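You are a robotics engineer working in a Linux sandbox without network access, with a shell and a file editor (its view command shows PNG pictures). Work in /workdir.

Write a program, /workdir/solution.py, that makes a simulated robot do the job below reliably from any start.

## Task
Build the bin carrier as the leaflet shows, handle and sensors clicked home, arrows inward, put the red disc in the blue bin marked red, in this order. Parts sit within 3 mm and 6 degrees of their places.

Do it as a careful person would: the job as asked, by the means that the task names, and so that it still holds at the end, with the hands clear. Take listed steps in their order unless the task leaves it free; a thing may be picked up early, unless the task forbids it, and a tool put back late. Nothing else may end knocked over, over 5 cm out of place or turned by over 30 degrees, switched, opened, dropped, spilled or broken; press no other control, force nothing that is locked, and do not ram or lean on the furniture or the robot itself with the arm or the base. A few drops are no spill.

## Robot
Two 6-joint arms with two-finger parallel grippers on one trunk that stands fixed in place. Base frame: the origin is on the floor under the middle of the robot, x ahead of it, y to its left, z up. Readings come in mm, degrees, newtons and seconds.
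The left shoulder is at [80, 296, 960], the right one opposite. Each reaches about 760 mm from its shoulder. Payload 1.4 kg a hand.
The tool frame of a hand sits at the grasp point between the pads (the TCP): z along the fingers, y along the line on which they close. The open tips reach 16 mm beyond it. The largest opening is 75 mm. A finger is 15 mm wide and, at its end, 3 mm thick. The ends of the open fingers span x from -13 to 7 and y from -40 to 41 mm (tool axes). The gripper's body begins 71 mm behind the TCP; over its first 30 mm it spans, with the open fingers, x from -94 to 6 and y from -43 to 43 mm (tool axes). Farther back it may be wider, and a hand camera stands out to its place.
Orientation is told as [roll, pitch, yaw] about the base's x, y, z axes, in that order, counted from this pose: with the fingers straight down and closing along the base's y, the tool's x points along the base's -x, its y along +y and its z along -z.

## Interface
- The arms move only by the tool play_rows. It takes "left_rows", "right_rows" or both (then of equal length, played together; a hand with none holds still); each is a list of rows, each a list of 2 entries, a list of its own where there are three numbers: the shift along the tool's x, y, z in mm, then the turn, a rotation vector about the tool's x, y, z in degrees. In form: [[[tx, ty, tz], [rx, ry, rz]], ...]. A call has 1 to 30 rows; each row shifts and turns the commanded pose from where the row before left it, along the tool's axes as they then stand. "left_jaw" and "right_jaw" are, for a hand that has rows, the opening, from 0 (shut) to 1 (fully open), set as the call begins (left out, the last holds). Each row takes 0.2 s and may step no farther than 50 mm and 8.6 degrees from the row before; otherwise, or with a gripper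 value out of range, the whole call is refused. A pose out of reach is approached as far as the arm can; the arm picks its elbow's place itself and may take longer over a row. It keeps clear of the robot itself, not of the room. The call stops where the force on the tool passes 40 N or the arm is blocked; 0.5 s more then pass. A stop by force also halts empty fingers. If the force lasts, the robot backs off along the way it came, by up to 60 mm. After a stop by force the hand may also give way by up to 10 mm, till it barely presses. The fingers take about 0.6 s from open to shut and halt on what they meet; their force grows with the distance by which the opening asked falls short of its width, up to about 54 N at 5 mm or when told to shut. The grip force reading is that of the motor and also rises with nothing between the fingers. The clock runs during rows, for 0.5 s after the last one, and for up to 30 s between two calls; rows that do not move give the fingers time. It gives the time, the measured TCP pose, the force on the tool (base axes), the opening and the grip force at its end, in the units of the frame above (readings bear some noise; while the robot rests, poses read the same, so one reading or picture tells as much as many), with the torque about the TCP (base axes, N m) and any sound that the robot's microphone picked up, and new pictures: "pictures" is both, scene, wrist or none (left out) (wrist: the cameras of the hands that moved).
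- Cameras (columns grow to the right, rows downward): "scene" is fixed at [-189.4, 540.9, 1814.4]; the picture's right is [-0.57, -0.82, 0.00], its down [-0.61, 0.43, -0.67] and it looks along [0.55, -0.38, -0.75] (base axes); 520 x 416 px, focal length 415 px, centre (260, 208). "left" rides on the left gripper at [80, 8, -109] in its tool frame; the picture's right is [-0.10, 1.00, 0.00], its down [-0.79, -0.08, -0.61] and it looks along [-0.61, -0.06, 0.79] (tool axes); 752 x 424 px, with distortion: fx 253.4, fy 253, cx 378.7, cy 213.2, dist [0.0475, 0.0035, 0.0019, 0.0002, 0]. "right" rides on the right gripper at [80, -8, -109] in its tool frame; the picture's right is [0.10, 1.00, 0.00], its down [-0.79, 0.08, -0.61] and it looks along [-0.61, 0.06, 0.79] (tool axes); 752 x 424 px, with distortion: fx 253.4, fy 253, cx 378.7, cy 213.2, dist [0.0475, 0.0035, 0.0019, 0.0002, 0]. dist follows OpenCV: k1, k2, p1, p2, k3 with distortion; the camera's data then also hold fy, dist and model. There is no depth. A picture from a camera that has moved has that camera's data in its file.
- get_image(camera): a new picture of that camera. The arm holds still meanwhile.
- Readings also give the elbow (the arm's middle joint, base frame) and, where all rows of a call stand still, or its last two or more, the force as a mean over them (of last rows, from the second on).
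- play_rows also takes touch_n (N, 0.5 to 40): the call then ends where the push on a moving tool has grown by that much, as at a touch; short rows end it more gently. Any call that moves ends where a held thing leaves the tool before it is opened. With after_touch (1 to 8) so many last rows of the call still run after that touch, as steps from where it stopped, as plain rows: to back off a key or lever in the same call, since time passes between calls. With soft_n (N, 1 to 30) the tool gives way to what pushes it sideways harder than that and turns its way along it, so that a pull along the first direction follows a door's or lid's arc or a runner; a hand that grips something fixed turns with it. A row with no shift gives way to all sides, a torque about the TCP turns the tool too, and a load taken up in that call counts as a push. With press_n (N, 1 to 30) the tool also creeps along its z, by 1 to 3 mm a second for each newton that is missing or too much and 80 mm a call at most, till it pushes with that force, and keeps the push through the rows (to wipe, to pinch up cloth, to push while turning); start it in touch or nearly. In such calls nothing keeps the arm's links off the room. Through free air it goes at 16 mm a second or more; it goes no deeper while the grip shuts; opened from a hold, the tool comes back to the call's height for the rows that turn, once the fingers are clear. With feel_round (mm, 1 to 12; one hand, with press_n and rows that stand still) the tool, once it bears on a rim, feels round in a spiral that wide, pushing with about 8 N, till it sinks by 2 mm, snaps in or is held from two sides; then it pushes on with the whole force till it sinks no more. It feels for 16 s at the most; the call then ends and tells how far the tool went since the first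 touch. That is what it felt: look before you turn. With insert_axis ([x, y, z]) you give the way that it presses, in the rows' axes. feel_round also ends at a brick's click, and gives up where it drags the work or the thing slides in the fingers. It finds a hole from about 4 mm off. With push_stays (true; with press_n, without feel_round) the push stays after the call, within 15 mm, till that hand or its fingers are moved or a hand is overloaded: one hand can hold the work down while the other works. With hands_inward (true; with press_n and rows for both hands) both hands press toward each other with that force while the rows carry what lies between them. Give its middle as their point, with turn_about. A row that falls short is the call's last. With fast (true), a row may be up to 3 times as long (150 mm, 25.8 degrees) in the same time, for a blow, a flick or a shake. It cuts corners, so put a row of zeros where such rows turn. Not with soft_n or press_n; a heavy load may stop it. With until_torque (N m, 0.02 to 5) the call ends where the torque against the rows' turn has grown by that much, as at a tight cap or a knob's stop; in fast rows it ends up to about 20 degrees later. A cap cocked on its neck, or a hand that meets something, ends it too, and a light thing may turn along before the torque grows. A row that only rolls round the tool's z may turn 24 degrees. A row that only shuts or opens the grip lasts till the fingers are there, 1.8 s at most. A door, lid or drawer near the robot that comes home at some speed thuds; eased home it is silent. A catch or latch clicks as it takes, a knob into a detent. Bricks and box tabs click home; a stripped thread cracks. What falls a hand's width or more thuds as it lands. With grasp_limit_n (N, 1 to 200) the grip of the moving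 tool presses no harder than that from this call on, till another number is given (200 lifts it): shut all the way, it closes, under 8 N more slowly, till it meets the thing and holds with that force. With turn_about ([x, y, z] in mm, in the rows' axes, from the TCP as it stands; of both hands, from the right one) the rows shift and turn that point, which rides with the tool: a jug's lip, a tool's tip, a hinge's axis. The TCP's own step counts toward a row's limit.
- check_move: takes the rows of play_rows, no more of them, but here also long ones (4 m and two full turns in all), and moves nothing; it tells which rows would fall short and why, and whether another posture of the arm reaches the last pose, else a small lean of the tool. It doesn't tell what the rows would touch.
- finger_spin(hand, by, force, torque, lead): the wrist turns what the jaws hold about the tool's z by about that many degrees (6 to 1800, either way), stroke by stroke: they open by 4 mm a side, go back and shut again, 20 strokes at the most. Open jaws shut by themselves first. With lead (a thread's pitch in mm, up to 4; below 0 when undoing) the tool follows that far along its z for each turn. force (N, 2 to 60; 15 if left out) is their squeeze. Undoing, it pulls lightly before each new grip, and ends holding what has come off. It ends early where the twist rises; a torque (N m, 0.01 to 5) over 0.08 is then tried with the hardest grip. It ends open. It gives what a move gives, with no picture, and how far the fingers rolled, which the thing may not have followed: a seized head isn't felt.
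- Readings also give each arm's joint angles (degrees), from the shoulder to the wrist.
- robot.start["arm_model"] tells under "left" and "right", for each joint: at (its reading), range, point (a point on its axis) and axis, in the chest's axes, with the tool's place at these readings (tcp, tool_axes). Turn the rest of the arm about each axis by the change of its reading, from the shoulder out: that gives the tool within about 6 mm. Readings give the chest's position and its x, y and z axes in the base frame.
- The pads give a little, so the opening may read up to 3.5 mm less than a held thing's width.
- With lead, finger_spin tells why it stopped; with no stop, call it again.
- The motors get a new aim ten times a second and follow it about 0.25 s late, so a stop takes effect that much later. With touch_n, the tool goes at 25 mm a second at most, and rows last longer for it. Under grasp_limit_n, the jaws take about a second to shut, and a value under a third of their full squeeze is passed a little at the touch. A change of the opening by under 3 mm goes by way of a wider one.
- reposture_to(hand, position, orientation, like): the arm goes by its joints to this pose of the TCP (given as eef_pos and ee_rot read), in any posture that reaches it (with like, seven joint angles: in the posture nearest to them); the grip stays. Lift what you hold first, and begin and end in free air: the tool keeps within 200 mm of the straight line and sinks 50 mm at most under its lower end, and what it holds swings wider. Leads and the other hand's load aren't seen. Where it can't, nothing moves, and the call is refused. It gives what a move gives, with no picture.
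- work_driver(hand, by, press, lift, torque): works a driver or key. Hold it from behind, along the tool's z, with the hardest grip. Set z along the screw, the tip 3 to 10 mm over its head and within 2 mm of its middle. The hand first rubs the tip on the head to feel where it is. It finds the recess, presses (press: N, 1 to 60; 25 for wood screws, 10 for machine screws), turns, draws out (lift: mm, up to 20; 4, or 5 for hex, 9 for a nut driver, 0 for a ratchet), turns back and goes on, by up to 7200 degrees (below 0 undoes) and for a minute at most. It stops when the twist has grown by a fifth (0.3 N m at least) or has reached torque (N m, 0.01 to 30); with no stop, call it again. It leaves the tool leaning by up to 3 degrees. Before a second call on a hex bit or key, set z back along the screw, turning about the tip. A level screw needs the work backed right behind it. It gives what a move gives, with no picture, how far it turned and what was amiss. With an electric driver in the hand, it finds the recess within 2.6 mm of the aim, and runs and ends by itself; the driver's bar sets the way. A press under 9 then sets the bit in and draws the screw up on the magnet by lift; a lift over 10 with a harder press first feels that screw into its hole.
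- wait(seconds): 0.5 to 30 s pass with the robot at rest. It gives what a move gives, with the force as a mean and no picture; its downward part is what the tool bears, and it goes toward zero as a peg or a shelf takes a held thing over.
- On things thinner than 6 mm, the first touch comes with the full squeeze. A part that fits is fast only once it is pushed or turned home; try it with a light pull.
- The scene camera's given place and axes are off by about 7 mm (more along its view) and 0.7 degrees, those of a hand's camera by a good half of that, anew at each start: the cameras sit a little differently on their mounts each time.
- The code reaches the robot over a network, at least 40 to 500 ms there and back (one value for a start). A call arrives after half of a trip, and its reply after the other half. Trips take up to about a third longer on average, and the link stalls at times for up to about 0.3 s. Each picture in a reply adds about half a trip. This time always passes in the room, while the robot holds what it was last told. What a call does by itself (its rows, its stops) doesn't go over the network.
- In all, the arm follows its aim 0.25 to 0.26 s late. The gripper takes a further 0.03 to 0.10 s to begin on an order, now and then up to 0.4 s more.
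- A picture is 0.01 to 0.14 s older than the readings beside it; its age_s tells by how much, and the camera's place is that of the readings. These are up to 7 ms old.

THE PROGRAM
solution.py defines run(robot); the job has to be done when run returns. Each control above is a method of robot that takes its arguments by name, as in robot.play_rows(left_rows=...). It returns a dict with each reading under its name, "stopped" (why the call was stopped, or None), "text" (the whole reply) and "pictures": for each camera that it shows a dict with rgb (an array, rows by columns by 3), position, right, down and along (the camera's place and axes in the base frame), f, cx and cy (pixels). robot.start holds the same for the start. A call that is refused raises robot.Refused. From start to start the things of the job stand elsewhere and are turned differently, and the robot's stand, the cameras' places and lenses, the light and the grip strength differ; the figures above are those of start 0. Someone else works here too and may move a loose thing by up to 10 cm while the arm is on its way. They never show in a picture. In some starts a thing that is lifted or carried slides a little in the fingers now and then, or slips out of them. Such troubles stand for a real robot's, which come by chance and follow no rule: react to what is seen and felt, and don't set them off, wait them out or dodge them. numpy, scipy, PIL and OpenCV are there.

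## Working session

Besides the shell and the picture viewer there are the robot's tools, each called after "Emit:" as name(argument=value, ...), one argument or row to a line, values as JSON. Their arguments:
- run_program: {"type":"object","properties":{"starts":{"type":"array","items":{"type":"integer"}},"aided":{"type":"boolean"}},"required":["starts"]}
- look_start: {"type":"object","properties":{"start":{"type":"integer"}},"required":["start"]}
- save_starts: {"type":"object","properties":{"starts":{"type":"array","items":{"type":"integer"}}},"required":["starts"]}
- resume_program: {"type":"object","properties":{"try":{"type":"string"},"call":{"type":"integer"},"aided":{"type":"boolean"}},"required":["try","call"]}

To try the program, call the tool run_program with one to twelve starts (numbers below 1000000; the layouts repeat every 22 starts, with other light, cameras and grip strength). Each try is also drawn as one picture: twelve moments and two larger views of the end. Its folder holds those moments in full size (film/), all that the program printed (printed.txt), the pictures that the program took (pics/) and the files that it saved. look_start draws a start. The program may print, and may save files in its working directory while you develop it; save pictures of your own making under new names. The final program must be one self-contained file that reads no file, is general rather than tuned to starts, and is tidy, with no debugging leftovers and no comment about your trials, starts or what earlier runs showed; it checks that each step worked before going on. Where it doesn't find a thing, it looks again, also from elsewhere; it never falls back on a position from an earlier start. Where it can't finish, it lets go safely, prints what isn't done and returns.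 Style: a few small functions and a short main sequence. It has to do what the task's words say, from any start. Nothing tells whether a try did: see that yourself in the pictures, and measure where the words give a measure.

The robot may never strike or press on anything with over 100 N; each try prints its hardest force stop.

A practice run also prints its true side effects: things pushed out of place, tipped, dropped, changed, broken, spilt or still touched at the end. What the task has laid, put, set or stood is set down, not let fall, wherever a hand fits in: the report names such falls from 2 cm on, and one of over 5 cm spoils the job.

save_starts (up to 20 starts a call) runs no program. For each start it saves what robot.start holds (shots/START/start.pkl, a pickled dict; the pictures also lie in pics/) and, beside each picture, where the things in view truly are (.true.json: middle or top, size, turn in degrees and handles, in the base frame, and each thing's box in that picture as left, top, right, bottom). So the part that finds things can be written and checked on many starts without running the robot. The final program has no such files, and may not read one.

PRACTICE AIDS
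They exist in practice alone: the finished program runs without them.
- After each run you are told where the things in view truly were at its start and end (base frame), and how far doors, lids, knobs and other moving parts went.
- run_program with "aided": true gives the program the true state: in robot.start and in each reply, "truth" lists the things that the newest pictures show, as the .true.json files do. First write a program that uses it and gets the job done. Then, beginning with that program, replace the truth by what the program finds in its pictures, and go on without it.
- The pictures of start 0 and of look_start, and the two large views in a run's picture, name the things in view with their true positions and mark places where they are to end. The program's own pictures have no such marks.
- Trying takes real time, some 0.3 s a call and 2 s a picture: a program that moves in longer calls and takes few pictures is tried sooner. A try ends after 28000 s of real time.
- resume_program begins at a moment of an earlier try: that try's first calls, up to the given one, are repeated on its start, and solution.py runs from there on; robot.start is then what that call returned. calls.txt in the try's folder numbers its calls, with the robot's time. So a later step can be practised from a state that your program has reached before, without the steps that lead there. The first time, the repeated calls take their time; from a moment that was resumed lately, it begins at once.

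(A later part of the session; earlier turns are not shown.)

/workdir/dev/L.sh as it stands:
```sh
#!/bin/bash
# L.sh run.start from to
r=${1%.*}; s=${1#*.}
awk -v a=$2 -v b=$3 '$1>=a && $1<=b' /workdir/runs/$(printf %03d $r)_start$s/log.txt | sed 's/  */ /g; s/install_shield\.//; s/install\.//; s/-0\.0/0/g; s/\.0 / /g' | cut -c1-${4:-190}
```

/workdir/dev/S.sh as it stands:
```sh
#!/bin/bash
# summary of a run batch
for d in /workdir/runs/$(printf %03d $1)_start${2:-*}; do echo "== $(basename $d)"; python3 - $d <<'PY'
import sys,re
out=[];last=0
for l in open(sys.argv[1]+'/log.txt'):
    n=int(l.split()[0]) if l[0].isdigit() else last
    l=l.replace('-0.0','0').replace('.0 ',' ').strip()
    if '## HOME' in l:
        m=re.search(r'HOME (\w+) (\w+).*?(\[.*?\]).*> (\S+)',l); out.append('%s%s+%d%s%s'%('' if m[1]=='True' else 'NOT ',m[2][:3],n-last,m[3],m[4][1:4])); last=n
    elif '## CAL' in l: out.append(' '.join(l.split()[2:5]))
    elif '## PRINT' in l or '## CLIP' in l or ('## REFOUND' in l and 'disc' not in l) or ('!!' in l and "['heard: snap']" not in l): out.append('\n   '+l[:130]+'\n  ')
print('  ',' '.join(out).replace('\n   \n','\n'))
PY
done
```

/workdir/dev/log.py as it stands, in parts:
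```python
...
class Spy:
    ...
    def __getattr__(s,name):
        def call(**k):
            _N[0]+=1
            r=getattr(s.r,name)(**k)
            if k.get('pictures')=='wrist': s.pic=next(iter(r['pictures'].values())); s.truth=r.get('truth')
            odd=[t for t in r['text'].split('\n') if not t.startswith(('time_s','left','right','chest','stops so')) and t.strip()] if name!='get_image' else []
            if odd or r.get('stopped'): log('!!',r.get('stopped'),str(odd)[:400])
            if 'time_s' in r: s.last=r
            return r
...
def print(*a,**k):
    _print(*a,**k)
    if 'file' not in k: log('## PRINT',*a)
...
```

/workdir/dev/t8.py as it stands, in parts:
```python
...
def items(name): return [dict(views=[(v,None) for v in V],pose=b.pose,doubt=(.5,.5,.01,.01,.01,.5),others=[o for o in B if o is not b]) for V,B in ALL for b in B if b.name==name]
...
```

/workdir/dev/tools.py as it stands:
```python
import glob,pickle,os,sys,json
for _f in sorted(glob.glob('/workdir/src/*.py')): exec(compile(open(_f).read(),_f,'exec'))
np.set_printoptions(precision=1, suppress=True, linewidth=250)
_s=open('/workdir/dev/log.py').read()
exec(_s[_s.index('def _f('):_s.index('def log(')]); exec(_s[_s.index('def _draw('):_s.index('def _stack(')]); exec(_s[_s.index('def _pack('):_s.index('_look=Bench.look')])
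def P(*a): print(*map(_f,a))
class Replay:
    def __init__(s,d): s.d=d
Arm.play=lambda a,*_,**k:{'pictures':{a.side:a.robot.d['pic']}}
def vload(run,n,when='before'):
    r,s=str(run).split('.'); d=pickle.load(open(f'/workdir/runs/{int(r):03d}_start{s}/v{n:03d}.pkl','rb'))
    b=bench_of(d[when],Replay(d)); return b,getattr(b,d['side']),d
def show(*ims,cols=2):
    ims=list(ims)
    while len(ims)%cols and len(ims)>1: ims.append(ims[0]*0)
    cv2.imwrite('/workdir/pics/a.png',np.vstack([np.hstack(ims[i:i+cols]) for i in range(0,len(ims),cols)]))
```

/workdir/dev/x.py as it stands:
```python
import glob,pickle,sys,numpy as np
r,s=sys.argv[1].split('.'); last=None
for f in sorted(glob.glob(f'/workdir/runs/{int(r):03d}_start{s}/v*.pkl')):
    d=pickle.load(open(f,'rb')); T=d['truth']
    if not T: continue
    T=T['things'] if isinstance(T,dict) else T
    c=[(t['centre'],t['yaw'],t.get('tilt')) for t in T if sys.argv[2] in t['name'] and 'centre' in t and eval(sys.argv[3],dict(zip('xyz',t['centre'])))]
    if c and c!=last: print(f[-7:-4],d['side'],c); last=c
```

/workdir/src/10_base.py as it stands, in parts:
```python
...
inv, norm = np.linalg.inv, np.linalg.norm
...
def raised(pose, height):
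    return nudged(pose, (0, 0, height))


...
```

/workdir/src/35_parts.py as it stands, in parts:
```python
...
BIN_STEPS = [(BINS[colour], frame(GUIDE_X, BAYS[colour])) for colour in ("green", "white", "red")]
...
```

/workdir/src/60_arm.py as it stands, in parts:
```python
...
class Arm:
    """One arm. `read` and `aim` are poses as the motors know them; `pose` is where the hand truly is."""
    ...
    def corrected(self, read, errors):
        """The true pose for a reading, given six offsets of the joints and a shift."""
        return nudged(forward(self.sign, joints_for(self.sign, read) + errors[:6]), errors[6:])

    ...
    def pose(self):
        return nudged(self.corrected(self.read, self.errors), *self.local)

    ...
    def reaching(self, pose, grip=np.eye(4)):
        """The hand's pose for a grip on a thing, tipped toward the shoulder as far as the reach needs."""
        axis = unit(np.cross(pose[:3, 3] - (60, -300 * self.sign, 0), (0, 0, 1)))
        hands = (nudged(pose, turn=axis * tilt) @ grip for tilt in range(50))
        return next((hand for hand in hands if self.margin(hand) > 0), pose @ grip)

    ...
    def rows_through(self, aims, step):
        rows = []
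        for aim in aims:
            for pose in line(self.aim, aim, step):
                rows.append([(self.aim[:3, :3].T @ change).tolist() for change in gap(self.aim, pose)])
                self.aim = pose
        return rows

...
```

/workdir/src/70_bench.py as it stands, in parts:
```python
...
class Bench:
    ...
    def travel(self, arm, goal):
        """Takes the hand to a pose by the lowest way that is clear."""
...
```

```bash
cd /workdir; dev/S.sh 24 | cut -c1-600
```

```text
== 024_start66
   CAL 6.7 54 gui+107[-0.4 0.5 0.0].78 gui+25[-0.1 0.1 -0.1].70 gui+24[-0.3 0 -0.1].65 gui+24[-0.3 -0.1 0].76 shi+54[-0.4 0.3 0.2].74 sen+29[-0.1 0.5 -0.1].95 sen+24[0 0.1 -0.1].99 sen+30[-0.1 -0.1 -0.1].99 han+30[0.3 0.2 -0.1].97 gre+30[1.7 1.3 0.4].80 
   380 ## PRINT Trying again: the white bin is not where it was
   382 ## REFOUND white bin <455.2 340.4 856.5 0 0.2 -4.5> 0.78/254
   whi+35[-0.8 1.5 0.4].76 red+31[0.1 -1 0.2].84 dis+28[-2.8 -1.6 -5.4].99 gre+3[1.6 1.2 0.4].86 whi+2[-1 1.1 0.8].82 red+2[-0.1 -1.1 0.8].80
== 024_start67
   CAL 2.2 48 gui+113[-0.8 0.2 0].94 gui+25[-0.2 0.1 -0.1].94 gui+23[-0.5 -0.2 -0.1].98 gui+22[-0.6 -0.2 0].96 
   197 ## CLIP lift_shield.settle.move l shield -1.1 [4.7 55.2 42.3 86.4 106.3 -86.4] [4.3 -0.4 -0.4 -0.1 -1.1 0]
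   198 ## CLIP lift_shield.settle.move l shield -1.9 [4.8 55.3 42.3 87.2 106.3 -86.1] [7.3 -0.6 -0.8 -0.2 -1.9 0]
   248 ## REFOUND shield <485.2 -17.9 862 0.1 0 -180.0> 0.77/48
   shi+65[1.1 -0.7 -0.1].77 sen+34[-0.2 0.2 -0.1].99 sen+25[-0.3 0.1 -0.1].99 sen+26[0 0.3 -0.1].99 han+24[-0.5 0.1 -0.2].92 gre+29[0 1.2 0.3].79 whi+26[-0.3 1.6 0.5].83 red+28[-0.1 0.8 0.2].85 dis+28[-5.5 -3.2 -5.9].99 gre+3[0 1.4 0.6].82 whi+2[-0.3 1.3 0.7].83 red+2[-0.1 0.8 0.7].77
== 024_start68
   CAL 4.7 54 gui+113[-0.5 0.6 -0.1].90 gui+27[-0.6 0 -0.1].85 gui+23[-0.4 -0.3 -0.1].97 gui+24[-0.1 0 -0.1].93 shi+60[-0.4 0.3 0.1].83 
   271 !! stopped in row 8 (right hand): the force on the tool passed its limit at 40 N (the readings are from after the stop); the c
   sen+29[-0.3 0.4 -0.1].99 sen+25[-0.2 0 -0.1].99 sen+23[-0.2 -0.2 -0.1].99 han+25[-0.5 0.1 -0.3].87 gre+29[1.6 0.8 0.5].81 whi+31[-0.6 1.4 0.5].79 red+34[-0.5 -0.2 0.5].84 dis+26[-5 -4.8 -5.9].99 gre+3[1.6 0.9 0.6].85 whi+2[-0.8 1 1.0].85 red+2[-0.6 -0.5 1.2].76
== 024_start69
   CAL 5.4 54 gui+112[-0.5 0.1 0].95 gui+25[-0.5 -0.3 -0.1].94 gui+23[-0.3 0 -0.1].96 gui+23[0.2 0.1 0].96 
   196 ## CLIP lift_shield.settle.move l shield -1.9 [1.6 55.2 42.5 89.4 103.7 -83.3] [7.2 -0.2 -0.6 -0.1 -1.9 0.0]
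   197 ## CLIP lift_shield.settle.move l shield -2.7 [1.5 55.4 42.4 90.2 103.6 -83.1] [10.6 -0.3 -0.9 -0.1 -2.7 0.0]
   shi+63[-0.3 -0.5 0.1].88 sen+30[-0.1 0.1 -0.1].99 sen+22[-0.2 0 -0.1].99 sen+24[-0.1 0.1 -0.1].99 han+28[0.1 0.1 -0.2].84 gre+29[-0.1 1 0.3].78 whi+27[-0.1 0.1 0.4].81 red+37[1 -0.8 0.3].86 dis+27[-3.3 -2.8 -5.6].99 gre+3[-0.1 1.1 0.3].80 whi+2[-0.3 0 0.6].82 red+2[1 -0.9 0.8].77
== 024_start70
   CAL 3 48 gui+113[-0.4 0.1 0].91 gui+27[-0.1 -0.3 -0.1].67 gui+22[-0.4 -0.3 -0.1].98 gui+26[0 -0.2 -0.1].98 
   194 ## CLIP pinch.settle.move l  -2.4 [2.3 67.3 19.4 89.7 107.4 -80.7] [3.3 -0.1 0.2 0 -1 0.0]
   195 ## CLIP pinch.settle.move l  -3.3 [2.3 67.6 18.5 90.8 107.5 -80.7] [5.3 -0.2 0.3 -0.1 -1.6 0.0]
   196 ## CLIP pinch.settle.move l  -3.3 [2.2 67.1 19.5 90.8 107.5 -80.7] [7.7 -0.3 0.4 -0.1 -2.2 0.0]
   197 ## CLIP pinch.settle.move l  -3 [2.2 66.3 21.1 90.5 107.5 -80.6] [10.2 -0.4 0.4 -0.1 -2.7 0.0]
   203 ## CLIP lift_shield.settle.move l shield -1.1 [1.9 56.1 41.8 88.6 105.4 -78.5] [4.4 -0.1 -0.6 0 -1.1 0.0]
   204 ## CLIP lift_shield.settle.move l shield -2.3 [1.8 56.4 41.8 89.8 105.1 -78.0] [8.9 -0.3 -1.4 -0.1 -2.3 0.0]
   205 ## CLIP lift_shield.settle.move l shield -3.4 [1.7 56.5 41.8 90.9 104.8 -77.6] [13.3 -0.4 -2.2 -0.1 -3.4 0.0]
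   shi+68[0.1 -0.5 0.2].76 sen+22[0.1 0.1 -0.1].99 sen+23[0.1 -0.1 -0.1].99 sen+25[0.1 0.4 -0.1].99 han+24[0.1 0.1 -0.2].87 gre+35[0.9 -0.5 0.4].74 whi+30[-0.2 0.2 0.3].74 red+31[0.4 -0.6 0.2].81 
   462 ## CLIP lay.settle.move r disc -3.3 [46.3 65.6 18.6 81.3 69.5 -40.6] [-0.6 -0.7 0 0 0 0.0]
   dis+27[-5.2 -4.6 -4.7].99 gre+3[0.8 -0.4 0.5].86 whi+2[-0.3 0.1 0.6].81 red+2[0.6 -1.3 0.7].78
== 024_start72
   
   1 !! None ['head pan, tilt: [-0.6, 52.7]']
   2 !! None ['head pan, tilt: [-0.6, 52.7]']
   3 !! None ['head pan, tilt: [-0.6, 52.7]']
   4 !! None ['head pan, tilt: [-0.6, 52.7]']
   5 !! None ['head pan, tilt: [-0.6, 52.7]']
   6 !! None ['head pan, tilt: [-0.6, 52.7]']
   7 !! None ['head pan, tilt: [-0.6, 52.7]']
   8 !! None ['head pan, tilt: [-0.6, 52.7]']
   9 !! None ['head pan, tilt: [-0.6, 52.7]']
   10 !! None ['head pan, tilt: [-0.6, 52.7]']
   11 !! None ['head pan, tilt: [-0.6, 52.7]']
   12 !! None ['head pan, tilt: [-0.6, 52.7]']
   13 !! None ['head pan, tilt: [-0.6, 52.7]']
   14 !! None ['head pan, tilt: [-0.6, 52.7]']
   15 !! None ['head pan, tilt: [-0.6, 52.7]']
   16 !! None ['head pan, tilt: [-0.6, 52.7]']
   17 !! None ['head pan, tilt: [-0.6, 52.7]']
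   18 !! None ['head pan, tilt: [-0.6, 52.7]']
   19 !! None ['head pan, tilt: [-0.6, 52.7]']
   20 !! None ['head pan, tilt: [-0.6, 52.7]']
   CAL 5.9 54 
   21 !! None ['head pan, tilt: [-0.6, 52.7]']
   22 !! None ['head pan, tilt: [-0.6, 52.7]']
   23 !! None ['head pan, tilt: [-0.6, 52.7]']
   24 !! None ['head pan, tilt: [-0.6, 52.7]']
   25 !! None ['head pan, tilt: [-0.6, 52.7]']
   26 !! None ['head pan, tilt: [-0.6, 52.7]']
   27 !! None ['head pan, tilt: [-0.6, 52.7]']
   28 !! None ['head pan, tilt: [-0.6, 52.7]']
   29 !! None ['head pan, tilt: [-0.6, 52.7]']
   30 !! None ['head pan, tilt: [-0.6, 52.7]']
   31 !! None ['head pan, tilt: [-0.6, 52.7]']
   32 !! None ['head pan, tilt: [-0.6, 52.7]']
   33 !! None ['head pan, tilt: [-0.6, 52.7]']
   34 !! None ['head pan, tilt: [-0.6, 52.7]']
   35 !! None ['head pan, tilt: [-0.6, 52.7]']
   36 !! None ['head pan, tilt: [-0.6, 52.7]']
   37 !! None ['head pan, tilt: [-0.6, 52.7]']
   38 !! None ['head pan, tilt: [-0.6, 52.7]']
   39 !! None ['head pan, tilt: [-0.6, 52.7]']
   40 !! None ['head pan, tilt: [-0.6, 52.7]']
   41 !! None ['head pan, tilt: [-0.6, 52.7]']
   42 !! None ['head pan, tilt: [-0.6, 52.7]']
   43 !! None ['head pan, tilt: [-0.6, 52.7]']
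   44 !! None ['head pan, tilt: [-0.6, 52.7]']
   45 !! None ['head pan, tilt: [-0.6, 52.7]']
   46 !! None ['head pan, tilt: [-0.6, 52.7]']
   47 !! None ['head pan, tilt: [-0.6, 52.7]']
   48 !! None ['head pan, tilt: [-0.6, 52.7]']
   49 !! None ['head pan, tilt: [-0.6, 52.7]']
   50 !! None ['head pan, tilt: [-0.6, 52.7]']
   51 !! None ['head pan, tilt: [-0.6, 52.7]']
   52 !! None ['head pan, tilt: [-0.6, 52.7]']
   53 !! None ['head pan, tilt: [-0.6, 52.7]']
   54 !! None ['head pan, tilt: [-0.6, 52.7]']
   55 !! None ['head pan, tilt: [-0.6, 52.7]']
   56 !! None ['head pan, tilt: [-0.6, 52.7]']
   57 !! None ['head pan, tilt: [-0.6, 52.7]']
   58 !! None ['head pan, tilt: [-0.6, 52.7]']
   59 !! None ['head pan, tilt: [-0.6, 52.7]']
   60 !! None ['head pan, tilt: [-0.6, 52.7]']
   61 !! None ['head pan, tilt: [-0.6, 52.7]']
   62 !! None ['head pan, tilt: [-0.6, 52.7]']
   63 !! None ['head pan, tilt: [-0.6, 52.7]']
   64 !! None ['head pan, tilt: [-0.6, 52.7]']
   65 !! None ['head pan, tilt: [-0.6, 52.7]']
   66 !! None ['head pan, tilt: [-0.6, 52.7]']
   67 !! None ['head pan, tilt: [-0.6, 52.7]']
   68 !! None ['head pan, tilt: [-0.6, 52.7]']
   69 !! None ['head pan, tilt: [-0.6, 52.7]']
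   70 !! None ['head pan, tilt: [-0.6, 52.7]']
   71 !! None ['head pan, tilt: [-0.6, 52.7]']
   72 !! None ['head pan, tilt: [-0.6, 52.7]']
   73 !! None ['head pan, tilt: [-0.6, 52.7]']
   74 !! None ['head pan, tilt: [-0.6, 52.7]']
   75 !! None ['head pan, tilt: [-0.6, 52.7]']
   76 !! None ['head pan, tilt: [-0.6, 52.7]']
   77 !! None ['head pan, tilt: [-0.6, 52.7]']
   78 !! None ['head pan, tilt: [-0.6, 52.7]']
   79 !! None ['head pan, tilt: [-0.6, 52.7]']
   80 !! None ['head pan, tilt: [-0.6, 52.7]']
   81 !! None ['head pan, tilt: [-0.6, 52.7]']
   82 !! None ['head pan, tilt: [-0.6, 52.7]']
   83 !! None ['head pan, tilt: [-0.6, 52.7]']
   84 !! None ['head pan, tilt: [-0.6, 52.7]']
   85 !! None ['head pan, tilt: [-0.6, 52.7]']
   86 !! None ['head pan, tilt: [-0.6, 52.7]']
   87 !! None ['head pan, tilt: [-0.6, 52.7]']
   88 !! None ['head pan, tilt: [-0.6, 52.7]']
   89 !! None ['head pan, tilt: [-0.6, 52.7]']
   90 !! None ['head pan, tilt: [-0.6, 52.7]']
   91 !! None ['head pan, tilt: [-0.6, 52.7]']
   92 !! None ['head pan, tilt: [-0.6, 52.7]']
   93 !! None ['head pan, tilt: [-0.6, 52.7]']
   94 !! None ['head pan, tilt: [-0.6, 52.7]']
   95 !! None ['head pan, tilt: [-0.6, 52.7]']
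   96 !! None ['head pan, tilt: [-0.6, 52.7]']
   97 !! None ['head pan, tilt: [-0.6, 52.7]']
   98 !! None ['head pan, tilt: [-0.6, 52.7]']
   99 !! None ['head pan, tilt: [-0.6, 52.7]']
   100 !! None ['head pan, tilt: [-0.6, 52.7]']
   101 !! None ['head pan, tilt: [-0.6, 52.7]']
   102 !! None ['head pan, tilt: [-0.6, 52.7]']
   103 !! None ['head pan, tilt: [-0.6, 52.7]']
   104 !! None ['head pan, tilt: [-0.6, 52.7]']
   105 !! None ['head pan, tilt: [-0.6, 52.7]']
   106 !! None ['head pan, tilt: [-0.6, 52.7]']
   107 !! None ['head pan, tilt: [-0.6, 52.7]']
   gui+107[-0.6 0.5 0].76 
   108 !! None ['head pan, tilt: [-0.6, 52.7]']
   109 !! None ['head pan, tilt: [-0.6, 52.7]']
   110 !! None ['head pan, tilt: [-0.6, 52.7]']
   111 !! None ['head pan, tilt: [-0.6, 52.7]']
   112 !! None ['head pan, tilt: [-0.6, 52.7]']
   113 !! None ['head pan, tilt: [-0.6, 52.7]']
   114 !! None ['head pan, tilt: [-0.6, 52.7]']
   115 !! None ['head pan, tilt: [-0.6, 52.7]']
   116 !! None ['head pan, tilt: [-0.6, 52.7]']
   117 !! None ['head pan, tilt: [-0.6, 52.7]']
   118 !! None ['head pan, tilt: [-0.6, 52.7]']
   119 !! None ['head pan, tilt: [-0.6, 52.7]']
   120 !! None ['head pan, tilt: [-0.6, 52.7]']
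   121 !! None ['head pan, tilt: [-0.6, 52.7]']
   122 !! None ['head pan, tilt: [-0.6, 52.7]']
   123 !! None ['head pan, tilt: [-0.6, 52.7]']
   124 !! None ['head pan, tilt: [-0.6, 52.7]']
   125 !! None ['head pan, tilt: [-0.6, 52.7]']
   126 !! None ['head pan, tilt: [-0.6, 52.7]']
   127 !! None ['head pan, tilt: [-0.6, 52.7]']
   128 !! None ['head pan, tilt: [-0.6, 52.7]']
   129 !! None ['head pan, tilt: [-0.6, 52.7]']
   130 !! None ['head pan, tilt: [-0.6, 52.7]']
   131 !! None ['head pan, tilt: [-0.6, 52.7]']
   132 !! None ['head pan, tilt: [-0.6, 52.7]']
   gui+25[-0.2 -0.1 -0.1].72 
   133 !! None ['head pan, tilt: [-0.6, 52.7]']
   134 !! None ['head pan, tilt: [-0.6, 52.7]']
   135 !! None ['head pan, tilt: [-0.6, 52.7]']
   136 !! None ['head pan, tilt: [-0.6, 52.7]']
   137 !! None ['head pan, tilt: [-0.6, 52.7]']
   138 !! None ['head pan, tilt: [-0.6, 52.7]']
   139 !! None ['head pan, tilt: [-0.6, 52.7]']
   140 !! None ['head pan, tilt: [-0.6, 52.7]']
   141 !! None ['head pan, tilt: [-0.6, 52.7]']
   142 !! None ['head pan, tilt: [-0.6, 52.7]']
   143 !! None ['head pan, tilt: [-0.6, 52.7]']
   144 !! None ['head pan, tilt: [-0.6, 52.7]']
   145 !! None ['head pan, tilt: [-0.6, 52.7]']
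   146 !! None ['head pan, tilt: [-0.6, 52.7]']
   147 !! None ['head pan, tilt: [-0.6, 52.7]']
   148 !! None ['head pan, tilt: [-0.6, 52.7]']
   149 !! None ['head pan, tilt: [-0.6, 52.7]']
   150 !! None ['head pan, tilt: [-0.6, 52.7]']
   151 !! None ['head pan, tilt: [-0.6, 52.7]']
   152 !! None ['head pan, tilt: [-0.6, 52.7]']
   153 !! None ['head pan, tilt: [-0.6, 52.7]']
   154 !! None ['head pan, tilt: [-0.6, 52.7]']
   155 !! None ['head pan, tilt: [-0.6, 52.7]']
   gui+23[0.2 0.2 -0.1].72 
   156 !! None ['head pan, tilt: [-0.6, 52.7]']
   157 !! None ['head pan, tilt: [-0.6, 52.7]']
   158 !! None ['head pan, tilt: [-0.6, 52.7]']
   159 !! None ['head pan, tilt: [-0.6, 52.7]']
   160 !! None ['head pan, tilt: [-0.6, 52.7]']
   161 !! None ['head pan, tilt: [-0.6, 52.7]']
   162 !! None ['head pan, tilt: [-0.6, 52.7]']
   163 !! None ['head pan, tilt: [-0.6, 52.7]']
   164 !! None ['head pan, tilt: [-0.6, 52.7]']
   165 !! None ['head pan, tilt: [-0.6, 52.7]']
   166 !! None ['head pan, tilt: [-0.6, 52.7]']
   167 !! None ['head pan, tilt: [-0.6, 52.7]']
   168 !! None ['head pan, tilt: [-0.6, 52.7]']
   169 !! None ['head pan, tilt: [-0.6, 52.7]']
   170 !! None ['head pan, tilt: [-0.6, 52.7]']
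   171 !! None ['head pan, tilt: [-0.6, 52.7]']
   172 !! None ['head pan, tilt: [-0.6, 52.7]']
   173 !! None ['head pan, tilt: [-0.6, 52.7]']
   174 !! None ['head pan, tilt: [-0.6, 52.7]']
   175 !! None ['head pan, tilt: [-0.6, 52.7]']
   176 !! None ['head pan, tilt: [-0.6, 52.7]']
   177 !! None ['head pan, tilt: [-0.6, 52.7]']
   178 !! None ['head pan, tilt: [-0.6, 52.7]']
   179 !! None ['head pan, tilt: [-0.6, 52.7]']
   180 !! None ['head pan, tilt: [-0.6, 52.7]']
   gui+25[-0.3 -0.5 0.0].71 
   181 !! None ['head pan, tilt: [-0.6, 52.7]']
   182 !! None ['head pan, tilt: [-0.6, 52.7]']
   183 !! None ['head pan, tilt: [-0.6, 52.7]']
   184 !! None ['head pan, tilt: [-0.6, 52.7]']
   185 !! None ['head pan, tilt: [-0.6, 52.7]']
   186 !! None ['head pan, tilt: [-0.6, 52.7]']
   187 !! None ['head pan, tilt: [-0.6, 52.7]']
   188 !! None ['head pan, tilt: [-0.6, 52.7]']
   189 !! None ['head pan, tilt: [-0.6, 52.7]']
   190 !! None ['head pan, tilt: [-0.6, 52.7]']
   191 !! None ['head pan, tilt: [-0.6, 52.7]']
   192 !! None ['head pan, tilt: [-0.6, 52.7]']
   192 ## CLIP lift_shield.settle.move l shield -1.7 [5.6 57.1 39.1 87 106.3 -80.4] [6.6 -0.7 -0.7 -0.2 -1.7 0.0]
   193 !! None ['head pan, tilt: [-0.6, 52.7]']
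   193 ## CLIP lift_shield.settle.move l shield -3 [5.7 57.1 39.4 88.2 106.1 -79.7] [11.3 -1.1 -1.4 -0.3 -2.9 0.0]
   194 !! None ['head pan, tilt: [-0.6, 52.7]']
   194 ## CLIP lift_shield.settle.move l shield -4 [5.7 57 39.9 89.3 106 -79.2] [15.4 -1.6 -2.2 -0.4 -4 0.1]
   195 !! None ['head pan, tilt: [-0.6, 52.7]']
   195 ## CLIP lift_shield.settle.move l shield -5.7 [5.6 57.4 39.4 90.9 105.7 -78.8] [21.7 -2.2 -3.4 -0.5 -5.7 0.1]
   196 !! None ['head pan, tilt: [-0.6, 52.7]']
   197 !! None ['head pan, tilt: [-0.6, 52.7]']
   198 !! None ['head pan, tilt: [-0.6, 52.7]']
   199 !! None ['head pan, tilt: [-0.6, 52.7]']
   200 !! None ['head pan, tilt: [-0.6, 52.7]']
   201 !! None ['head pan, tilt: [-0.6, 52.7]']
   202 !! None ['head pan, tilt: [-0.6, 52.7]']
   203 !! None ['head pan, tilt: [-0.6, 52.7]']
   204 !! None ['head pan, tilt: [-0.6, 52.7]']
   205 !! None ['head pan, tilt: [-0.6, 52.7]']
   206 !! None ['head pan, tilt: [-0.6, 52.7]']
   207 !! None ['head pan, tilt: [-0.6, 52.7]']
   208 !! None ['head pan, tilt: [-0.6, 52.7]']
   209 !! None ['head pan, tilt: [-0.6, 52.7]']
   210 !! None ['head pan, tilt: [-0.6, 52.7]']
   211 !! None ['head pan, tilt: [-0.6, 52.7]']
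   212 !! None ['head pan, tilt: [-0.6, 52.7]']
   213 !! None ['head pan, tilt: [-0.6, 52.7]']
   214 !! None ['head pan, tilt: [-0.6, 52.7]']
   215 !! None ['head pan, tilt: [-0.6, 52.7]']
   216 !! None ['head pan, tilt: [-0.6, 52.7]']
   217 !! None ['head pan, tilt: [-0.6, 52.7]']
   218 !! None ['head pan, tilt: [-0.6, 52.7]']
   219 !! None ['head pan, tilt: [-0.6, 52.7]']
   220 !! None ['head pan, tilt: [-0.6, 52.7]']
   221 !! None ['head pan, tilt: [-0.6, 52.7]']
   222 !! None ['head pan, tilt: [-0.6, 52.7]']
   223 !! None ['head pan, tilt: [-0.6, 52.7]']
   224 !! None ['head pan, tilt: [-0.6, 52.7]']
   225 !! None ['head pan, tilt: [-0.6, 52.7]']
   226 !! None ['head pan, tilt: [-0.6, 52.7]']
   227 !! None ['head pan, tilt: [-0.6, 52.7]']
   228 !! None ['head pan, tilt: [-0.6, 52.7]']
   229 !! None ['head pan, tilt: [-0.6, 52.7]']
   230 !! None ['head pan, tilt: [-0.6, 52.7]']
   231 !! None ['head pan, tilt: [-0.6, 52.7]']
   232 !! None ['head pan, tilt: [-0.6, 52.7]']
   233 !! None ['head pan, tilt: [-0.6, 52.7]']
   234 !! None ['head pan, tilt: [-0.6, 52.7]']
   235 !! None ['head pan, tilt: [-0.6, 52.7]']
   236 !! None ['head pan, tilt: [-0.6, 52.7]']
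   237 !! None ['head pan, tilt: [-0.6, 52.7]']
   238 !! None ['head pan, tilt: [-0.6, 52.7]']
   239 !! None ['head pan, tilt: [-0.6, 52.7]']
   240 !! None ['head pan, tilt: [-0.6, 52.7]']
   241 !! None ['head pan, tilt: [-0.6, 52.7]']
   242 !! None ['head pan, tilt: [-0.6, 52.7]']
   243 !! None ['head pan, tilt: [-0.6, 52.7]']
   244 !! None ['head pan, tilt: [-0.6, 52.7]']
   245 !! None ['head pan, tilt: [-0.6, 52.7]']
   shi+65[-0.4 0.6 0.1].75 
   246 !! None ['head pan, tilt: [-0.6, 52.7]']
   247 !! None ['head pan, tilt: [-0.6, 52.7]']
   248 !! None ['head pan, tilt: [-0.6, 52.7]']
   249 !! None ['head pan, tilt: [-0.6, 52.7]']
   250 !! None ['head pan, tilt: [-0.6, 52.7]']
   251 !! None ['head pan, tilt: [-0.6, 52.7]']
   252 !! None ['head pan, tilt: [-0.6, 52.7]']
   253 !! None ['head pan, tilt: [-0.6, 52.7]']
   254 !! None ['head pan, tilt: [-0.6, 52.7]']
   255 !! None ['head pan, tilt: [-0.6, 52.7]']
   256 !! None ['head pan, tilt: [-0.6, 52.7]']
   257 !! None ['head pan, tilt: [-0.6, 52.7]']
   258 !! None ['head pan, tilt: [-0.6, 52.7]']
   259 !! None ['head pan, tilt: [-0.6, 52.7]']
   260 !! None ['head pan, tilt: [-0.6, 52.7]']
   261 !! None ['head pan, tilt: [-0.6, 52.7]']
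   262 !! None ['head pan, tilt: [-0.6, 52.7]']
   263 !! None ['head pan, tilt: [-0.6, 52.7]']
   264 !! None ['head pan, tilt: [-0.6, 52.7]']
   265 !! None ['head pan, tilt: [-0.6, 52.7]']
   266 !! None ['head pan, tilt: [-0.6, 52.7]']
   267 !! None ['head pan, tilt: [-0.6, 52.7]']
   268 !! None ['head pan, tilt: [-0.6, 52.7]']
   269 !! None ['head pan, tilt: [-0.6, 52.7]']
   270 !! None ['head pan, tilt: [-0.6, 52.7]', 'heard: snap']
   271 !! None ['head pan, tilt: [-0.6, 52.7]']
   272 !! None ['head pan, tilt: [-0.6, 52.7]']
   273 !! None ['head pan, tilt: [-0.6, 52.7]']
   274 !! None ['head pan, tilt: [-0.6, 52.7]']
   275 !! None ['head pan, tilt: [-0.6, 52.7]']
   sen+30[0.2 0.5 -0.1].99 
   276 !! None ['head pan, tilt: [-0.6, 52.7]']
   277 !! None ['head pan, tilt: [-0.6, 52.7]']
   278 !! None ['head pan, tilt: [-0.6, 52.7]']
   279 !! None ['head pan, tilt: [-0.6, 52.7]']
   280 !! None ['head pan, tilt: [-0.6, 52.7]']
   281 !! None ['head pan, tilt: [-0.6, 52.7]']
   282 !! None ['head pan, tilt: [-0.6, 52.7]']
   283 !! None ['head pan, tilt: [-0.6, 52.7]']
   284 !! None ['head pan, tilt: [-0.6, 52.7]']
   285 !! None ['head pan, tilt: [-0.6, 52.7]']
   286 !! None ['head pan, tilt: [-0.6, 52.7]']
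   287 !! None ['head pan, tilt: [-0.6, 52.7]']
   288 !! None ['head pan, tilt: [-0.6, 52.7]']
   289 !! None ['head pan, tilt: [-0.6, 52.7]']
   290 !! None ['head pan, tilt: [-0.6, 52.7]']
   291 !! None ['head pan, tilt: [-0.6, 52.7]']
   292 !! None ['head pan, tilt: [-0.6, 52.7]', 'heard: snap']
   293 !! None ['head pan, tilt: [-0.6, 52.7]']
   294 !! None ['head pan, tilt: [-0.6, 52.7]']
   295 !! None ['head pan, tilt: [-0.6, 52.7]']
   296 !! None ['head pan, tilt: [-0.6, 52.7]']
   297 !! None ['head pan, tilt: [-0.6, 52.7]']
   sen+22[-0.1 0.2 -0.1].97 
   298 !! None ['head pan, tilt: [-0.6, 52.7]']
   299 !! None ['head pan, tilt: [-0.6, 52.7]']
   300 !! None ['head pan, tilt: [-0.6, 52.7]']
   301 !! None ['head pan, tilt: [-0.6, 52.7]']
   302 !! None ['head pan, tilt: [-0.6, 52.7]']
   303 !! None ['head pan, tilt: [-0.6, 52.7]']
   304 !! None ['head pan, tilt: [-0.6, 52.7]']
   305 !! None ['head pan, tilt: [-0.6, 52.7]']
   306 !! None ['head pan, tilt: [-0.6, 52.7]']
   307 !! None ['head pan, tilt: [-0.6, 52.7]']
   308 !! None ['head pan, tilt: [-0.6, 52.7]']
   309 !! None ['head pan, tilt: [-0.6, 52.7]']
   310 !! None ['head pan, tilt: [-0.6, 52.7]']
   311 !! None ['head pan, tilt: [-0.6, 52.7]']
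   312 !! None ['head pan, tilt: [-0.6, 52.7]']
   313 !! None ['head pan, tilt: [-0.6, 52.7]']
   314 !! None ['head pan, tilt: [-0.6, 52.7]']
   315 !! None ['head pan, tilt: [-0.6, 52.7]', 'heard: snap']
   316 !! None ['head pan, tilt: [-0.6, 52.7]']
   317 !! None ['head pan, tilt: [-0.6, 52.7]']
   318 !! None ['head pan, tilt: [-0.6, 52.7]']
   319 !! None ['head pan, tilt: [-0.6, 52.7]']
   320 !! None ['head pan, tilt: [-0.6, 52.7]']
   sen+23[0 0 -0.1].99 
   321 !! None ['head pan, tilt: [-0.6, 52.7]']
   322 !! None ['head pan, tilt: [-0.6, 52.7]']
   323 !! None ['head pan, tilt: [-0.6, 52.7]']
   324 !! None ['head pan, tilt: [-0.6, 52.7]']
   325 !! None ['head pan, tilt: [-0.6, 52.7]']
   326 !! None ['head pan, tilt: [-0.6, 52.7]']
   327 !! None ['head pan, tilt: [-0.6, 52.7]']
   328 !! None ['head pan, tilt: [-0.6, 52.7]']
   329 !! None ['head pan, tilt: [-0.6, 52.7]']
   330 !! None ['head pan, tilt: [-0.6, 52.7]']
   331 !! None ['head pan, tilt: [-0.6, 52.7]']
   332 !! None ['head pan, tilt: [-0.6, 52.7]']
   333 !! None ['head pan, tilt: [-0.6, 52.7]']
   334 !! None ['head pan, tilt: [-0.6, 52.7]']
   335 !! None ['head pan, tilt: [-0.6, 52.7]']
   336 !! None ['head pan, tilt: [-0.6, 52.7]']
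   337 !! None ['head pan, tilt: [-0.6, 52.7]']
   338 !! None ['head pan, tilt: [-0.6, 52.7]']
   339 !! None ['head pan, tilt: [-0.6, 52.7]']
   340 !! None ['head pan, tilt: [-0.6, 52.7]']
   341 !! None ['head pan, tilt: [-0.6, 52.7]']
   342 !! None ['head pan, tilt: [-0.6, 52.7]']
   343 !! None ['head pan, tilt: [-0.6, 52.7]']
   344 !! None ['head pan, tilt: [-0.6, 52.7]']
   345 !! None ['head pan, tilt: [-0.6, 52.7]', 'heard: snap']
   346 !! None ['head pan, tilt: [-0.6, 52.7]']
   347 !! None ['head pan, tilt: [-0.6, 52.7]']
   348 !! None ['head pan, tilt: [-0.6, 52.7]']
   349 !! None ['head pan, tilt: [-0.6, 52.7]']
   350 !! None ['head pan, tilt: [-0.6, 52.7]']
   han+30[-0.3 0.3 -0.2].86 
   351 !! None ['head pan, tilt: [-0.6, 52.7]']
   352 !! None ['head pan, tilt: [-0.6, 52.7]']
   353 !! None ['head pan, tilt: [-0.6, 52.7]']
   354 !! None ['head pan, tilt: [-0.6, 52.7]']
   355 !! None ['head pan, tilt: [-0.6, 52.7]']
   356 !! None ['head pan, tilt: [-0.6, 52.7]']
   356 ## REFOUND white bin <436.8 407.1 856.5 0.3 -0.8 0.5> 0.91/251
   356 ## PRINT Trying again: the white bin has been moved
   357 !! None ['head pan, tilt: [-0.6, 52.7]']
   358 !! None ['head pan, tilt: [-0.6, 52.7]']
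   358 ## REFOUND green bin <438.3 269.7 857.6 -0.1 -0.7 0.6> 0.99/202
   359 !! None ['head pan, tilt: [-0.6, 52.7]']
   360 !! None ['head pan, tilt: [-0.6, 52.7]']
   361 !! None ['head pan, tilt: [-0.6, 52.7]']
   362 !! None ['head pan, tilt: [-0.6, 52.7]']
   363 !! None ['head pan, tilt: [-0.6, 52.7]']
   364 !! None ['head pan, tilt: [-0.6, 52.7]']
   365 !! None ['head pan, tilt: [-0.6, 52.7]']
   366 !! None ['head pan, tilt: [-0.6, 52.7]']
   367 !! None ['head pan, tilt: [-0.6, 52.7]']
   368 !! None ['head pan, tilt: [-0.6, 52.7]']
   369 !! None ['head pan, tilt: [-0.6, 52.7]']
   370 !! None ['head pan, tilt: [-0.6, 52.7]']
   371 !! None ['head pan, tilt: [-0.6, 52.7]']
   372 !! None ['head pan, tilt: [-0.6, 52.7]']
   373 !! None ['head pan, tilt: [-0.6, 52.7]']
   374 !! None ['head pan, tilt: [-0.6, 52.7]']
   375 !! None ['head pan, tilt: [-0.6, 52.7]']
   376 !! None ['head pan, tilt: [-0.6, 52.7]']
   377 !! None ['head pan, tilt: [-0.6, 52.7]']
   378 !! None ['head pan, tilt: [-0.6, 52.7]']
   379 !! None ['head pan, tilt: [-0.6, 52.7]']
   380 !! None ['head pan, tilt: [-0.6, 52.7]']
   381 !! None ['head pan, tilt: [-0.6, 52.7]']
   382 !! None ['head pan, tilt: [-0.6, 52.7]']
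   383 !! None ['head pan, tilt: [-0.6, 52.7]']
   384 !! None ['head pan, tilt: [-0.6, 52.7]']
   385 !! None ['head pan, tilt: [-0.6, 52.7]']
   386 !! None ['head pan, tilt: [-0.6, 52.7]']
   387 !! None ['head pan, tilt: [-0.6, 52.7]']
   388 !! None ['head pan, tilt: [-0.6, 52.7]']
   gre+38[0.8 0.2 0.4].82 
   389 !! None ['head pan, tilt: [-0.6, 52.7]']
   390 !! None ['head pan, tilt: [-0.6, 52.7]']
   391 !! None ['head pan, tilt: [-0.6, 52.7]']
   392 !! None ['head pan, tilt: [-0.6, 52.7]']
   393 !! None ['head pan, tilt: [-0.6, 52.7]']
   394 !! None ['head pan, tilt: [-0.6, 52.7]']
   395 !! None ['head pan, tilt: [-0.6, 52.7]']
   396 !! None ['head pan, tilt: [-0.6, 52.7]']
   397 !! None ['head pan, tilt: [-0.6, 52.7]']
   398 !! None ['head pan, tilt: [-0.6, 52.7]']
   399 !! None ['head pan, tilt: [-0.6, 52.7]']
   400 !! None ['head pan, tilt: [-0.6, 52.7]']
   401 !! None ['head pan, tilt: [-0.6, 52.7]']
   402 !! None ['head pan, tilt: [-0.6, 52.7]']
   403 !! None ['head pan, tilt: [-0.6, 52.7]']
   404 !! None ['head pan, tilt: [-0.6, 52.7]']
   405 !! None ['head pan, tilt: [-0.6, 52.7]']
   406 !! None ['head pan, tilt: [-0.6, 52.7]']
   407 !! None ['head pan, tilt: [-0.6, 52.7]']
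   408 !! None ['head pan, tilt: [-0.6, 52.7]']
   409 !! None ['head pan, tilt: [-0.6, 52.7]']
   410 !! None ['head pan, tilt: [-0.6, 52.7]']
   411 !! None ['head pan, tilt: [-0.6, 52.7]']
   412 !! None ['head pan, tilt: [-0.6, 52.7]']
   413 !! None ['head pan, tilt: [-0.6, 52.7]']
   414 !! None ['head pan, tilt: [-0.6, 52.7]']
   whi+26[-0.2 0.4 0.4].79 
   415 !! None ['head pan, tilt: [-0.6, 52.7]']
   416 !! None ['head pan, tilt: [-0.6, 52.7]']
   417 !! None ['head pan, tilt: [-0.6, 52.7]']
   418 !! None ['head pan, tilt: [-0.6, 52.7]']
   419 !! None ['head pan, tilt: [-0.6, 52.7]']
   420 !! None ['head pan, tilt: [-0.6, 52.7]']
   421 !! None ['head pan, tilt: [-0.6, 52.7]']
   422 !! None ['head pan, tilt: [-0.6, 52.7]']
   423 !! None ['head pan, tilt: [-0.6, 52.7]']
   424 !! None ['head pan, tilt: [-0.6, 52.7]']
   425 !! None ['head pan, tilt: [-0.6, 52.7]']
   426 !! None ['head pan, tilt: [-0.6, 52.7]']
   427 !! None ['head pan, tilt: [-0.6, 52.7]']
   428 !! None ['head pan, tilt: [-0.6, 52.7]']
   429 !! None ['head pan, tilt: [-0.6, 52.7]']
   430 !! None ['head pan, tilt: [-0.6, 52.7]']
   431 !! None ['head pan, tilt: [-0.6, 52.7]']
   432 !! None ['head pan, tilt: [-0.6, 52.7]']
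   433 !! None ['head pan, tilt: [-0.6, 52.7]']
   434 !! None ['head pan, tilt: [-0.6, 52.7]']
   435 !! None ['head pan, tilt: [-0.6, 52.7]']
   436 !! None ['head pan, tilt: [-0.6, 52.7]']
   437 !! None ['head pan, tilt: [-0.6, 52.7]']
   438 !! None ['head pan, tilt: [-0.6, 52.7]']
   439 !! None ['head pan, tilt: [-0.6, 52.7]']
   red+25[0.6 0 0.3].84 
   440 !! None ['head pan, tilt: [-0.6, 52.7]']
   441 !! None ['head pan, tilt: [-0.6, 52.7]']
   442 !! None ['head pan, tilt: [-0.6, 52.7]']
   443 !! None ['head pan, tilt: [-0.6, 52.7]']
   444 !! None ['head pan, tilt: [-0.6, 52.7]']
   445 !! None ['head pan, tilt: [-0.6, 52.7]']
   446 !! None ['head pan, tilt: [-0.6, 52.7]']
   447 !! None ['head pan, tilt: [-0.6, 52.7]']
   448 !! None ['head pan, tilt: [-0.6, 52.7]']
   449 !! None ['head pan, tilt: [-0.6, 52.7]']
   450 !! None ['head pan, tilt: [-0.6, 52.7]']
   451 !! None ['head pan, tilt: [-0.6, 52.7]']
   452 !! None ['head pan, tilt: [-0.6, 52.7]']
   453 !! None ['head pan, tilt: [-0.6, 52.7]']
   454 !! None ['head pan, tilt: [-0.6, 52.7]']
   455 !! None ['head pan, tilt: [-0.6, 52.7]']
   456 !! None ['head pan, tilt: [-0.6, 52.7]']
   457 !! None ['head pan, tilt: [-0.6, 52.7]']
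   458 !! None ['head pan, tilt: [-0.6, 52.7]']
   459 !! None ['head pan, tilt: [-0.6, 52.7]']
   460 !! None ['head pan, tilt: [-0.6, 52.7]']
   461 !! None ['head pan, tilt: [-0.6, 52.7]']
   462 !! None ['head pan, tilt: [-0.6, 52.7]']
   463 !! None ['head pan, tilt: [-0.6, 52.7]']
   dis+24[-4.6 -6.6 -5.1].99 
   464 !! None ['head pan, tilt: [-0.6, 52.7]']
   465 !! None ['head pan, tilt: [-0.6, 52.7]']
   466 !! None ['head pan, tilt: [-0.6, 52.7]']
   gre+3[0.8 0.1 0.6].85 
   467 !! None ['head pan, tilt: [-0.6, 52.7]']
   468 !! None ['head pan, tilt: [-0.6, 52.7]']
   whi+2[-0.3 0.3 0.8].84 
   469 !! None ['head pan, tilt: [-0.6, 52.7]']
   470 !! None ['head pan, tilt: [-0.6, 52.7]']
   red+2[0.6 -1.2 0.9].77 
   471 !! None ['head pan, tilt: [-0.6, 52.7]']
  
== 024_start74
   CAL 4.6 54 gui+99[-0.4 0.3 -0.1].95 gui+25[-0.5 -0.1 -0.1].94 
   127 ## PRINT Trying again: the guide is not where it was
   132 ## REFOUND guide <380.9 -317.7 856.3 0.6 0.2 6.6> 0.98/159
   gui+30[0 -0.2 -0.1].97 gui+23[0.2 -0.2 0].95 shi+67[-0.5 -0.4 0.1].60 sen+29[-0.2 0.3 -0.1].99 sen+30[-0.2 0.1 -0.1].99 sen+36[-0.1 0.1 -0.1].99 han+26[-0.3 0.1 -0.2].86 NOT gre+31[-5.3 1.4 0.3].79 gre+30[-0.8 0.8 0.3].74 whi+30[0 0.7 0.4].82 
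   468 !! stopped in row 7 (left hand): the held thing left the tool; the commanded pose is now the measured one ['heard: thud', 'sto
   468 ## PRINT Trying again: stopped in row 7 (left hand): the held thing left the tool; the commanded pose is now the measured one
   487 ## PRINT Trying again: not found: red bin
   503 ## PRINT Trying again: not found: red bin
   519 ## PRINT Trying again: not found: red bin
   535 ## PRINT Trying again: not found: red bin
   551 ## PRINT Trying again: not found: red bin
   567 ## PRINT Trying again: not found: red bin
   583 ## PRINT Trying again: not found: red bin
   599 ## PRINT Trying again: not found: red bin
   615 ## PRINT Trying again: not found: red bin
   615 ## PRINT Stopped: the red bin could not be put in its place. Not done: red bin, disc
  
== 024_start75
   CAL 3.9 48 gui+108[-0.6 0.2 0].75 
   112 ## PRINT Trying again: the guide is not where it was
   117 ## REFOUND guide <415.2 -314.8 856 0.4 0.3 -3.4> 0.92/169
   gui+31[-0.4 0 -0.1].65 
   152 !! stopped in row 11 (right hand): the held thing left the tool; the commanded pose is now the measured one ['stopped in row 1
   152 ## PRINT Trying again: stopped in row 11 (right hand): the held thing left the tool; the commanded pose is now the measured on
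   157 ## REFOUND guide <418.7 -304.6 853.4 -0.7 -0.7 -2.7> 0.98/139
   gui+43[0.3 0 -0.1].64 gui+27[0.1 -0.3 0.0].86 shi+63[0 -0.6 -0.3].72 sen+24[0 0.2 -0.1].99 sen+25[-0.2 0.1 -0.1].99 sen+24[-0.2 0 -0.1].99 han+26[-0.2 0.2 -0.2].87 gre+30[1.6 0.3 0.5].82 NOT whi+31[1.9 1.2 0.4].82 whi+31[-0.9 -0.7 0.5].78 red+35[-0.3 0.2 0.2].81 dis+27[-2.5 -6.6 -5.5].99 gre+3[1.6 0.4 0.5].86 whi+2[-0.9 -0.5 0.6].82 red+2[0.2 -1.2 0.7].78
```

```bash
cd /workdir && sed -i "s/'chest','stops so'/'chest','head pan','stops so'/" dev/log.py && sed -i "s/^    n=int(l.split()\[0\]) if/    if 'head pan' in l: continue\n    n=int(l.split()[0]) if/" dev/S.sh && sed -i "s/print('  ',' '.join(out).replace('\\\\n   \\\\n','\\\\n'))/print('  ',' '.join(out).replace('\\\\n   \\\\n','\\\\n')[:1500])/" dev/S.sh; tail -4 dev/S.sh; dev/L.sh 24.74 458 474 200 | cut -c1-200; python3 dev/x.py 24.74 'carrier bin' 'y>150' | tail -5
```

```text
    elif '## PRINT' in l or '## CLIP' in l or ('## REFOUND' in l and 'disc' not in l) or ('!!' in l and "['heard: snap']" not in l): out.append('\n   '+l[:130]+'\n  ')
print('  ',' '.join(out).replace('\n   \n','\n')[:1500])
PY
done
458 pick.approach.travel l <410 609.3 964.2 -0.4 -19.6 2.6> w 26.2 F [3.1 3.9 1.3]
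459 look l local [-2.6 -1.9 0.5 -0.2 -1.8 -0.1] R:0.84/208
460 pinch.settle.move l <410.9 609.5 960.7 -0.2 -20.5 2.6> w 26.2 F [2.7 1.7 1.9]
461 pinch.settle.move l <410.1 609.8 922.8 -0.9 -19.7 2.8> w 26.2 F [2.5 3.2 0.7]
462 pinch.settle.move l <410.7 610.5 924.3 0 -19.7 2.5> w 26.2 F [1.6 2.6 -0.2]
463 pinch.settle.move l <410.8 609.4 925.9 0.2 -20.1 2.3> w 26.2 F [2.3 1.7 -0.1]
464 pick.pinch.jaw l <410.7 609.4 925.8 0.2 -20.1 2.3> w 9 F [2 1.8 0.7]
465 look l local [1.3 -1.8 0.6 -0.6 -0.2 0.1] R:0.71/190
466 carry.pick.move l <415 611.9 952.8 0.2 -19.2 2.3> w 9 F [-0.5 -1 -2.3] off [17.9 448.3 20.9 0.4 -0.7 2.5]
467 look l local [1.3 -1.8 0.6 -0.6 -0.2 0.1] R:0.71/190 off [18 448.3 20.7 0.4 -0.7 2.5] grip <-6.5 47.4 69.7 -0.2 -18.5 0.2>
468 !! stopped in row 7 (left hand): the held thing left the tool; the commanded pose is now the measured one ['heard: thud', 'stopped in row 7 (left hand): the held thing left the tool; the commanded
468 carry.insert.travel l <420.9 601.9 1057.5 5.4 -25.7 0> w 0 F [4 2.3 2.0] off [31.5 444.5 123.3 5.2 -7.2 2.1]
468 ## PRINT Trying again: stopped in row 7 (left hand): the held thing left the tool; the commanded pose is now the measured one
469 free_hands.release.move l <420.8 601.9 1057.2 5.4 -25.6 0> w 0 F [-0.4 0.5 0.2]
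470 free_hands.release.jaw l <420.6 603.1 1055 5.1 -25.3 0.2> w 12.1 F [1.4 0.6 0.9]
471 free_hands.release.move l <402.6 599 1091.4 7.9 -27.6 -0.9> w 12.1 F [-4 -4.3 -5.1]
472 find_again.survey.travel l <433 558.8 1023.7 3.4 -16.9 -0.8> w 12.1 F [-4.4 -2.4 -2.9]
473 look l local [1.3 -1.8 0.6 -0.6 -0.2 0.1] 
474 find_again.survey.travel l <443.1 477.4 1017.3 0.1 -12.5 -0.1> w 12.1 F [-0.7 0.1 0.1]
437 left [([427.0, 565.0, 895.0], -87.0, 0), ([435.0, 430.0, 915.0], -87.0, 0)]
439 left [([427.0, 565.0, 895.0], -87.0, 0)]
465 left [([427.0, 566.0, 895.0], -87.0, 0)]
467 left [([428.0, 567.0, 922.0], -87.0, 1)]
473 left [([184.0, 835.0, 39.0], 52.0, 0)]
```

```bash
cd /workdir && cat > /tmp/a.py <<'E'
exec(open('/workdir/dev/tools.py').read())
b,arm,d=vload('24.74',467,'after')
def pl(a,aims,step=30,**k):
    a0=a.aim; n=0
    for x in aims:
        n+=len(a.rows_through([x],step)); P(n,a.corrected(x,a.errors)@inv(a.grip))
Arm.play=pl
seat=b.plate.pose@BIN_STEPS[2][1]
b.travel(arm,arm.reaching(raised(seat,60),arm.grip))
E
python3 /tmp/a.py
```

```text
1 <424.4 567.8 905.9 1.1 -1.1 2.1>
2 <424.2 567.7 926.8 1.1 -1.1 2.1>
3 <426.1 569.4 947.1 2.4 -2.7 2.1>
4 <429.1 572.1 967.2 4.3 -5.1 1.9>
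5 <432.2 574.8 987.6 6.3 -7.5 1.7>
6 <445.5 546.0 989.0 5.3 -6.9 1.6>
7 <456.9 516.8 990.2 4.5 -6.3 1.5>
8 <466.2 487.3 991.4 3.7 -5.6 1.4>
9 <473.5 457.7 992.3 3.0 -5.0 1.3>
10 <478.8 428.0 993.2 2.4 -4.4 1.2>
11 <482.2 398.4 993.8 1.9 -3.8 1.1>
12 <483.5 369.2 994.4 1.4 -3.2 0.9>
13 <483.1 340.3 994.7 1.1 -2.7 0.8>
14 <480.7 312.0 994.9 0.8 -2.2 0.7>
15 <476.7 284.3 994.9 0.5 -1.8 0.6>
16 <471.0 257.4 994.7 0.4 -1.4 0.5>
17 <463.6 231.4 994.4 0.2 -1.1 0.3>
18 <454.8 206.3 993.8 0.1 -0.8 0.2>
19 <444.6 182.4 993.2 0.1 -0.7 0.1>
20 <433.2 159.5 992.3 0.1 -0.5 -0.0>
21 <420.5 137.9 991.3 0.0 -0.5 -0.2>
22 <406.8 117.6 990.1 0.0 -0.5 -0.3>
23 <407.0 117.5 968.2 0.0 -0.5 -0.3>
24 <407.2 117.4 946.2 0.0 -0.5 -0.3>
25 <407.4 117.3 924.3 0.0 -0.5 -0.3>
```

```bash
cd /workdir && for f in runs/0{1[0-8],2[1-4]}_*/log.txt; do grep -q DROP $f && continue; awk -v f=$f '/## PLAN/{n++; p=$7" "$8} /!! stopped.*left the tool/{r=$6; getline; printf "%s lift %d %s row %s | %s\n", substr(f,6,11), n, p, r, substr($0,1,75)}' $f; done 2>/dev/null; python3 - <<'E'
import glob,json
for f in glob.glob('/workdir/shots/0/pics/*scene*.true.json'):
    for t in json.load(open(f))['things']:
        if 'tray' in t['name'] or 'bench' in t['name']: print({k:v for k,v in t.items() if k!='box'})
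E
```

```text
012_start6/ lift 4 right guide row 13 | 135     install.travel r <417.3 -168.3 943.4 0.3 -14.2 -0.4> w 0.0 F [1.8 0
016_start7/ lift 2 left guide row 1 | 104     carry.insert.travel l <401.0 -22.9 905.8 0.1 -14.9 0.0> w 0.0 F [-0
018_start18 lift 1 right guide row 9 | 79     carry.lay.travel r <422.0 -186.2 948.7 0.3 -13.5 0.2> w 0.0 F [4.3 1
021_start30 lift 2 left guide row 11 | 87     carry.insert.travel l <401.9 131.6 936.9 0.7 -14.4 -0.1> w 0.0 F [-2
021_start35 lift 1 right guide row 8 | 69     carry.lay.travel r <425.0 -177.3 945.1 0.5 -13.5 -0.6> w 0.0 F [3.8 
022_start40 lift 2 left guide row 8 | 102     carry.insert.travel l <413.5 73.5 938.2 0.6 -14.2 -0.5> w 0.0 F [-1
024_start74 lift 15 left red row 7 | 468     carry.insert.travel l <420.9 601.9 1057.5 5.4 -25.7 -0.0> w 0.0 F [
024_start75 lift 5 right guide row 11 | 152     carry.insert.travel r <428.9 -212.7 943.0 0.5 -13.9 -1.4> w 0.0 F [
{'name': 'guide parts tray', 'centre': [413.0, -458.0, 869.0], 'size': [400.0, 150.0, 38.0], 'yaw': -88.0, 'tilt': 0, 'foot_top_z': [850.0, 888.0]}
```

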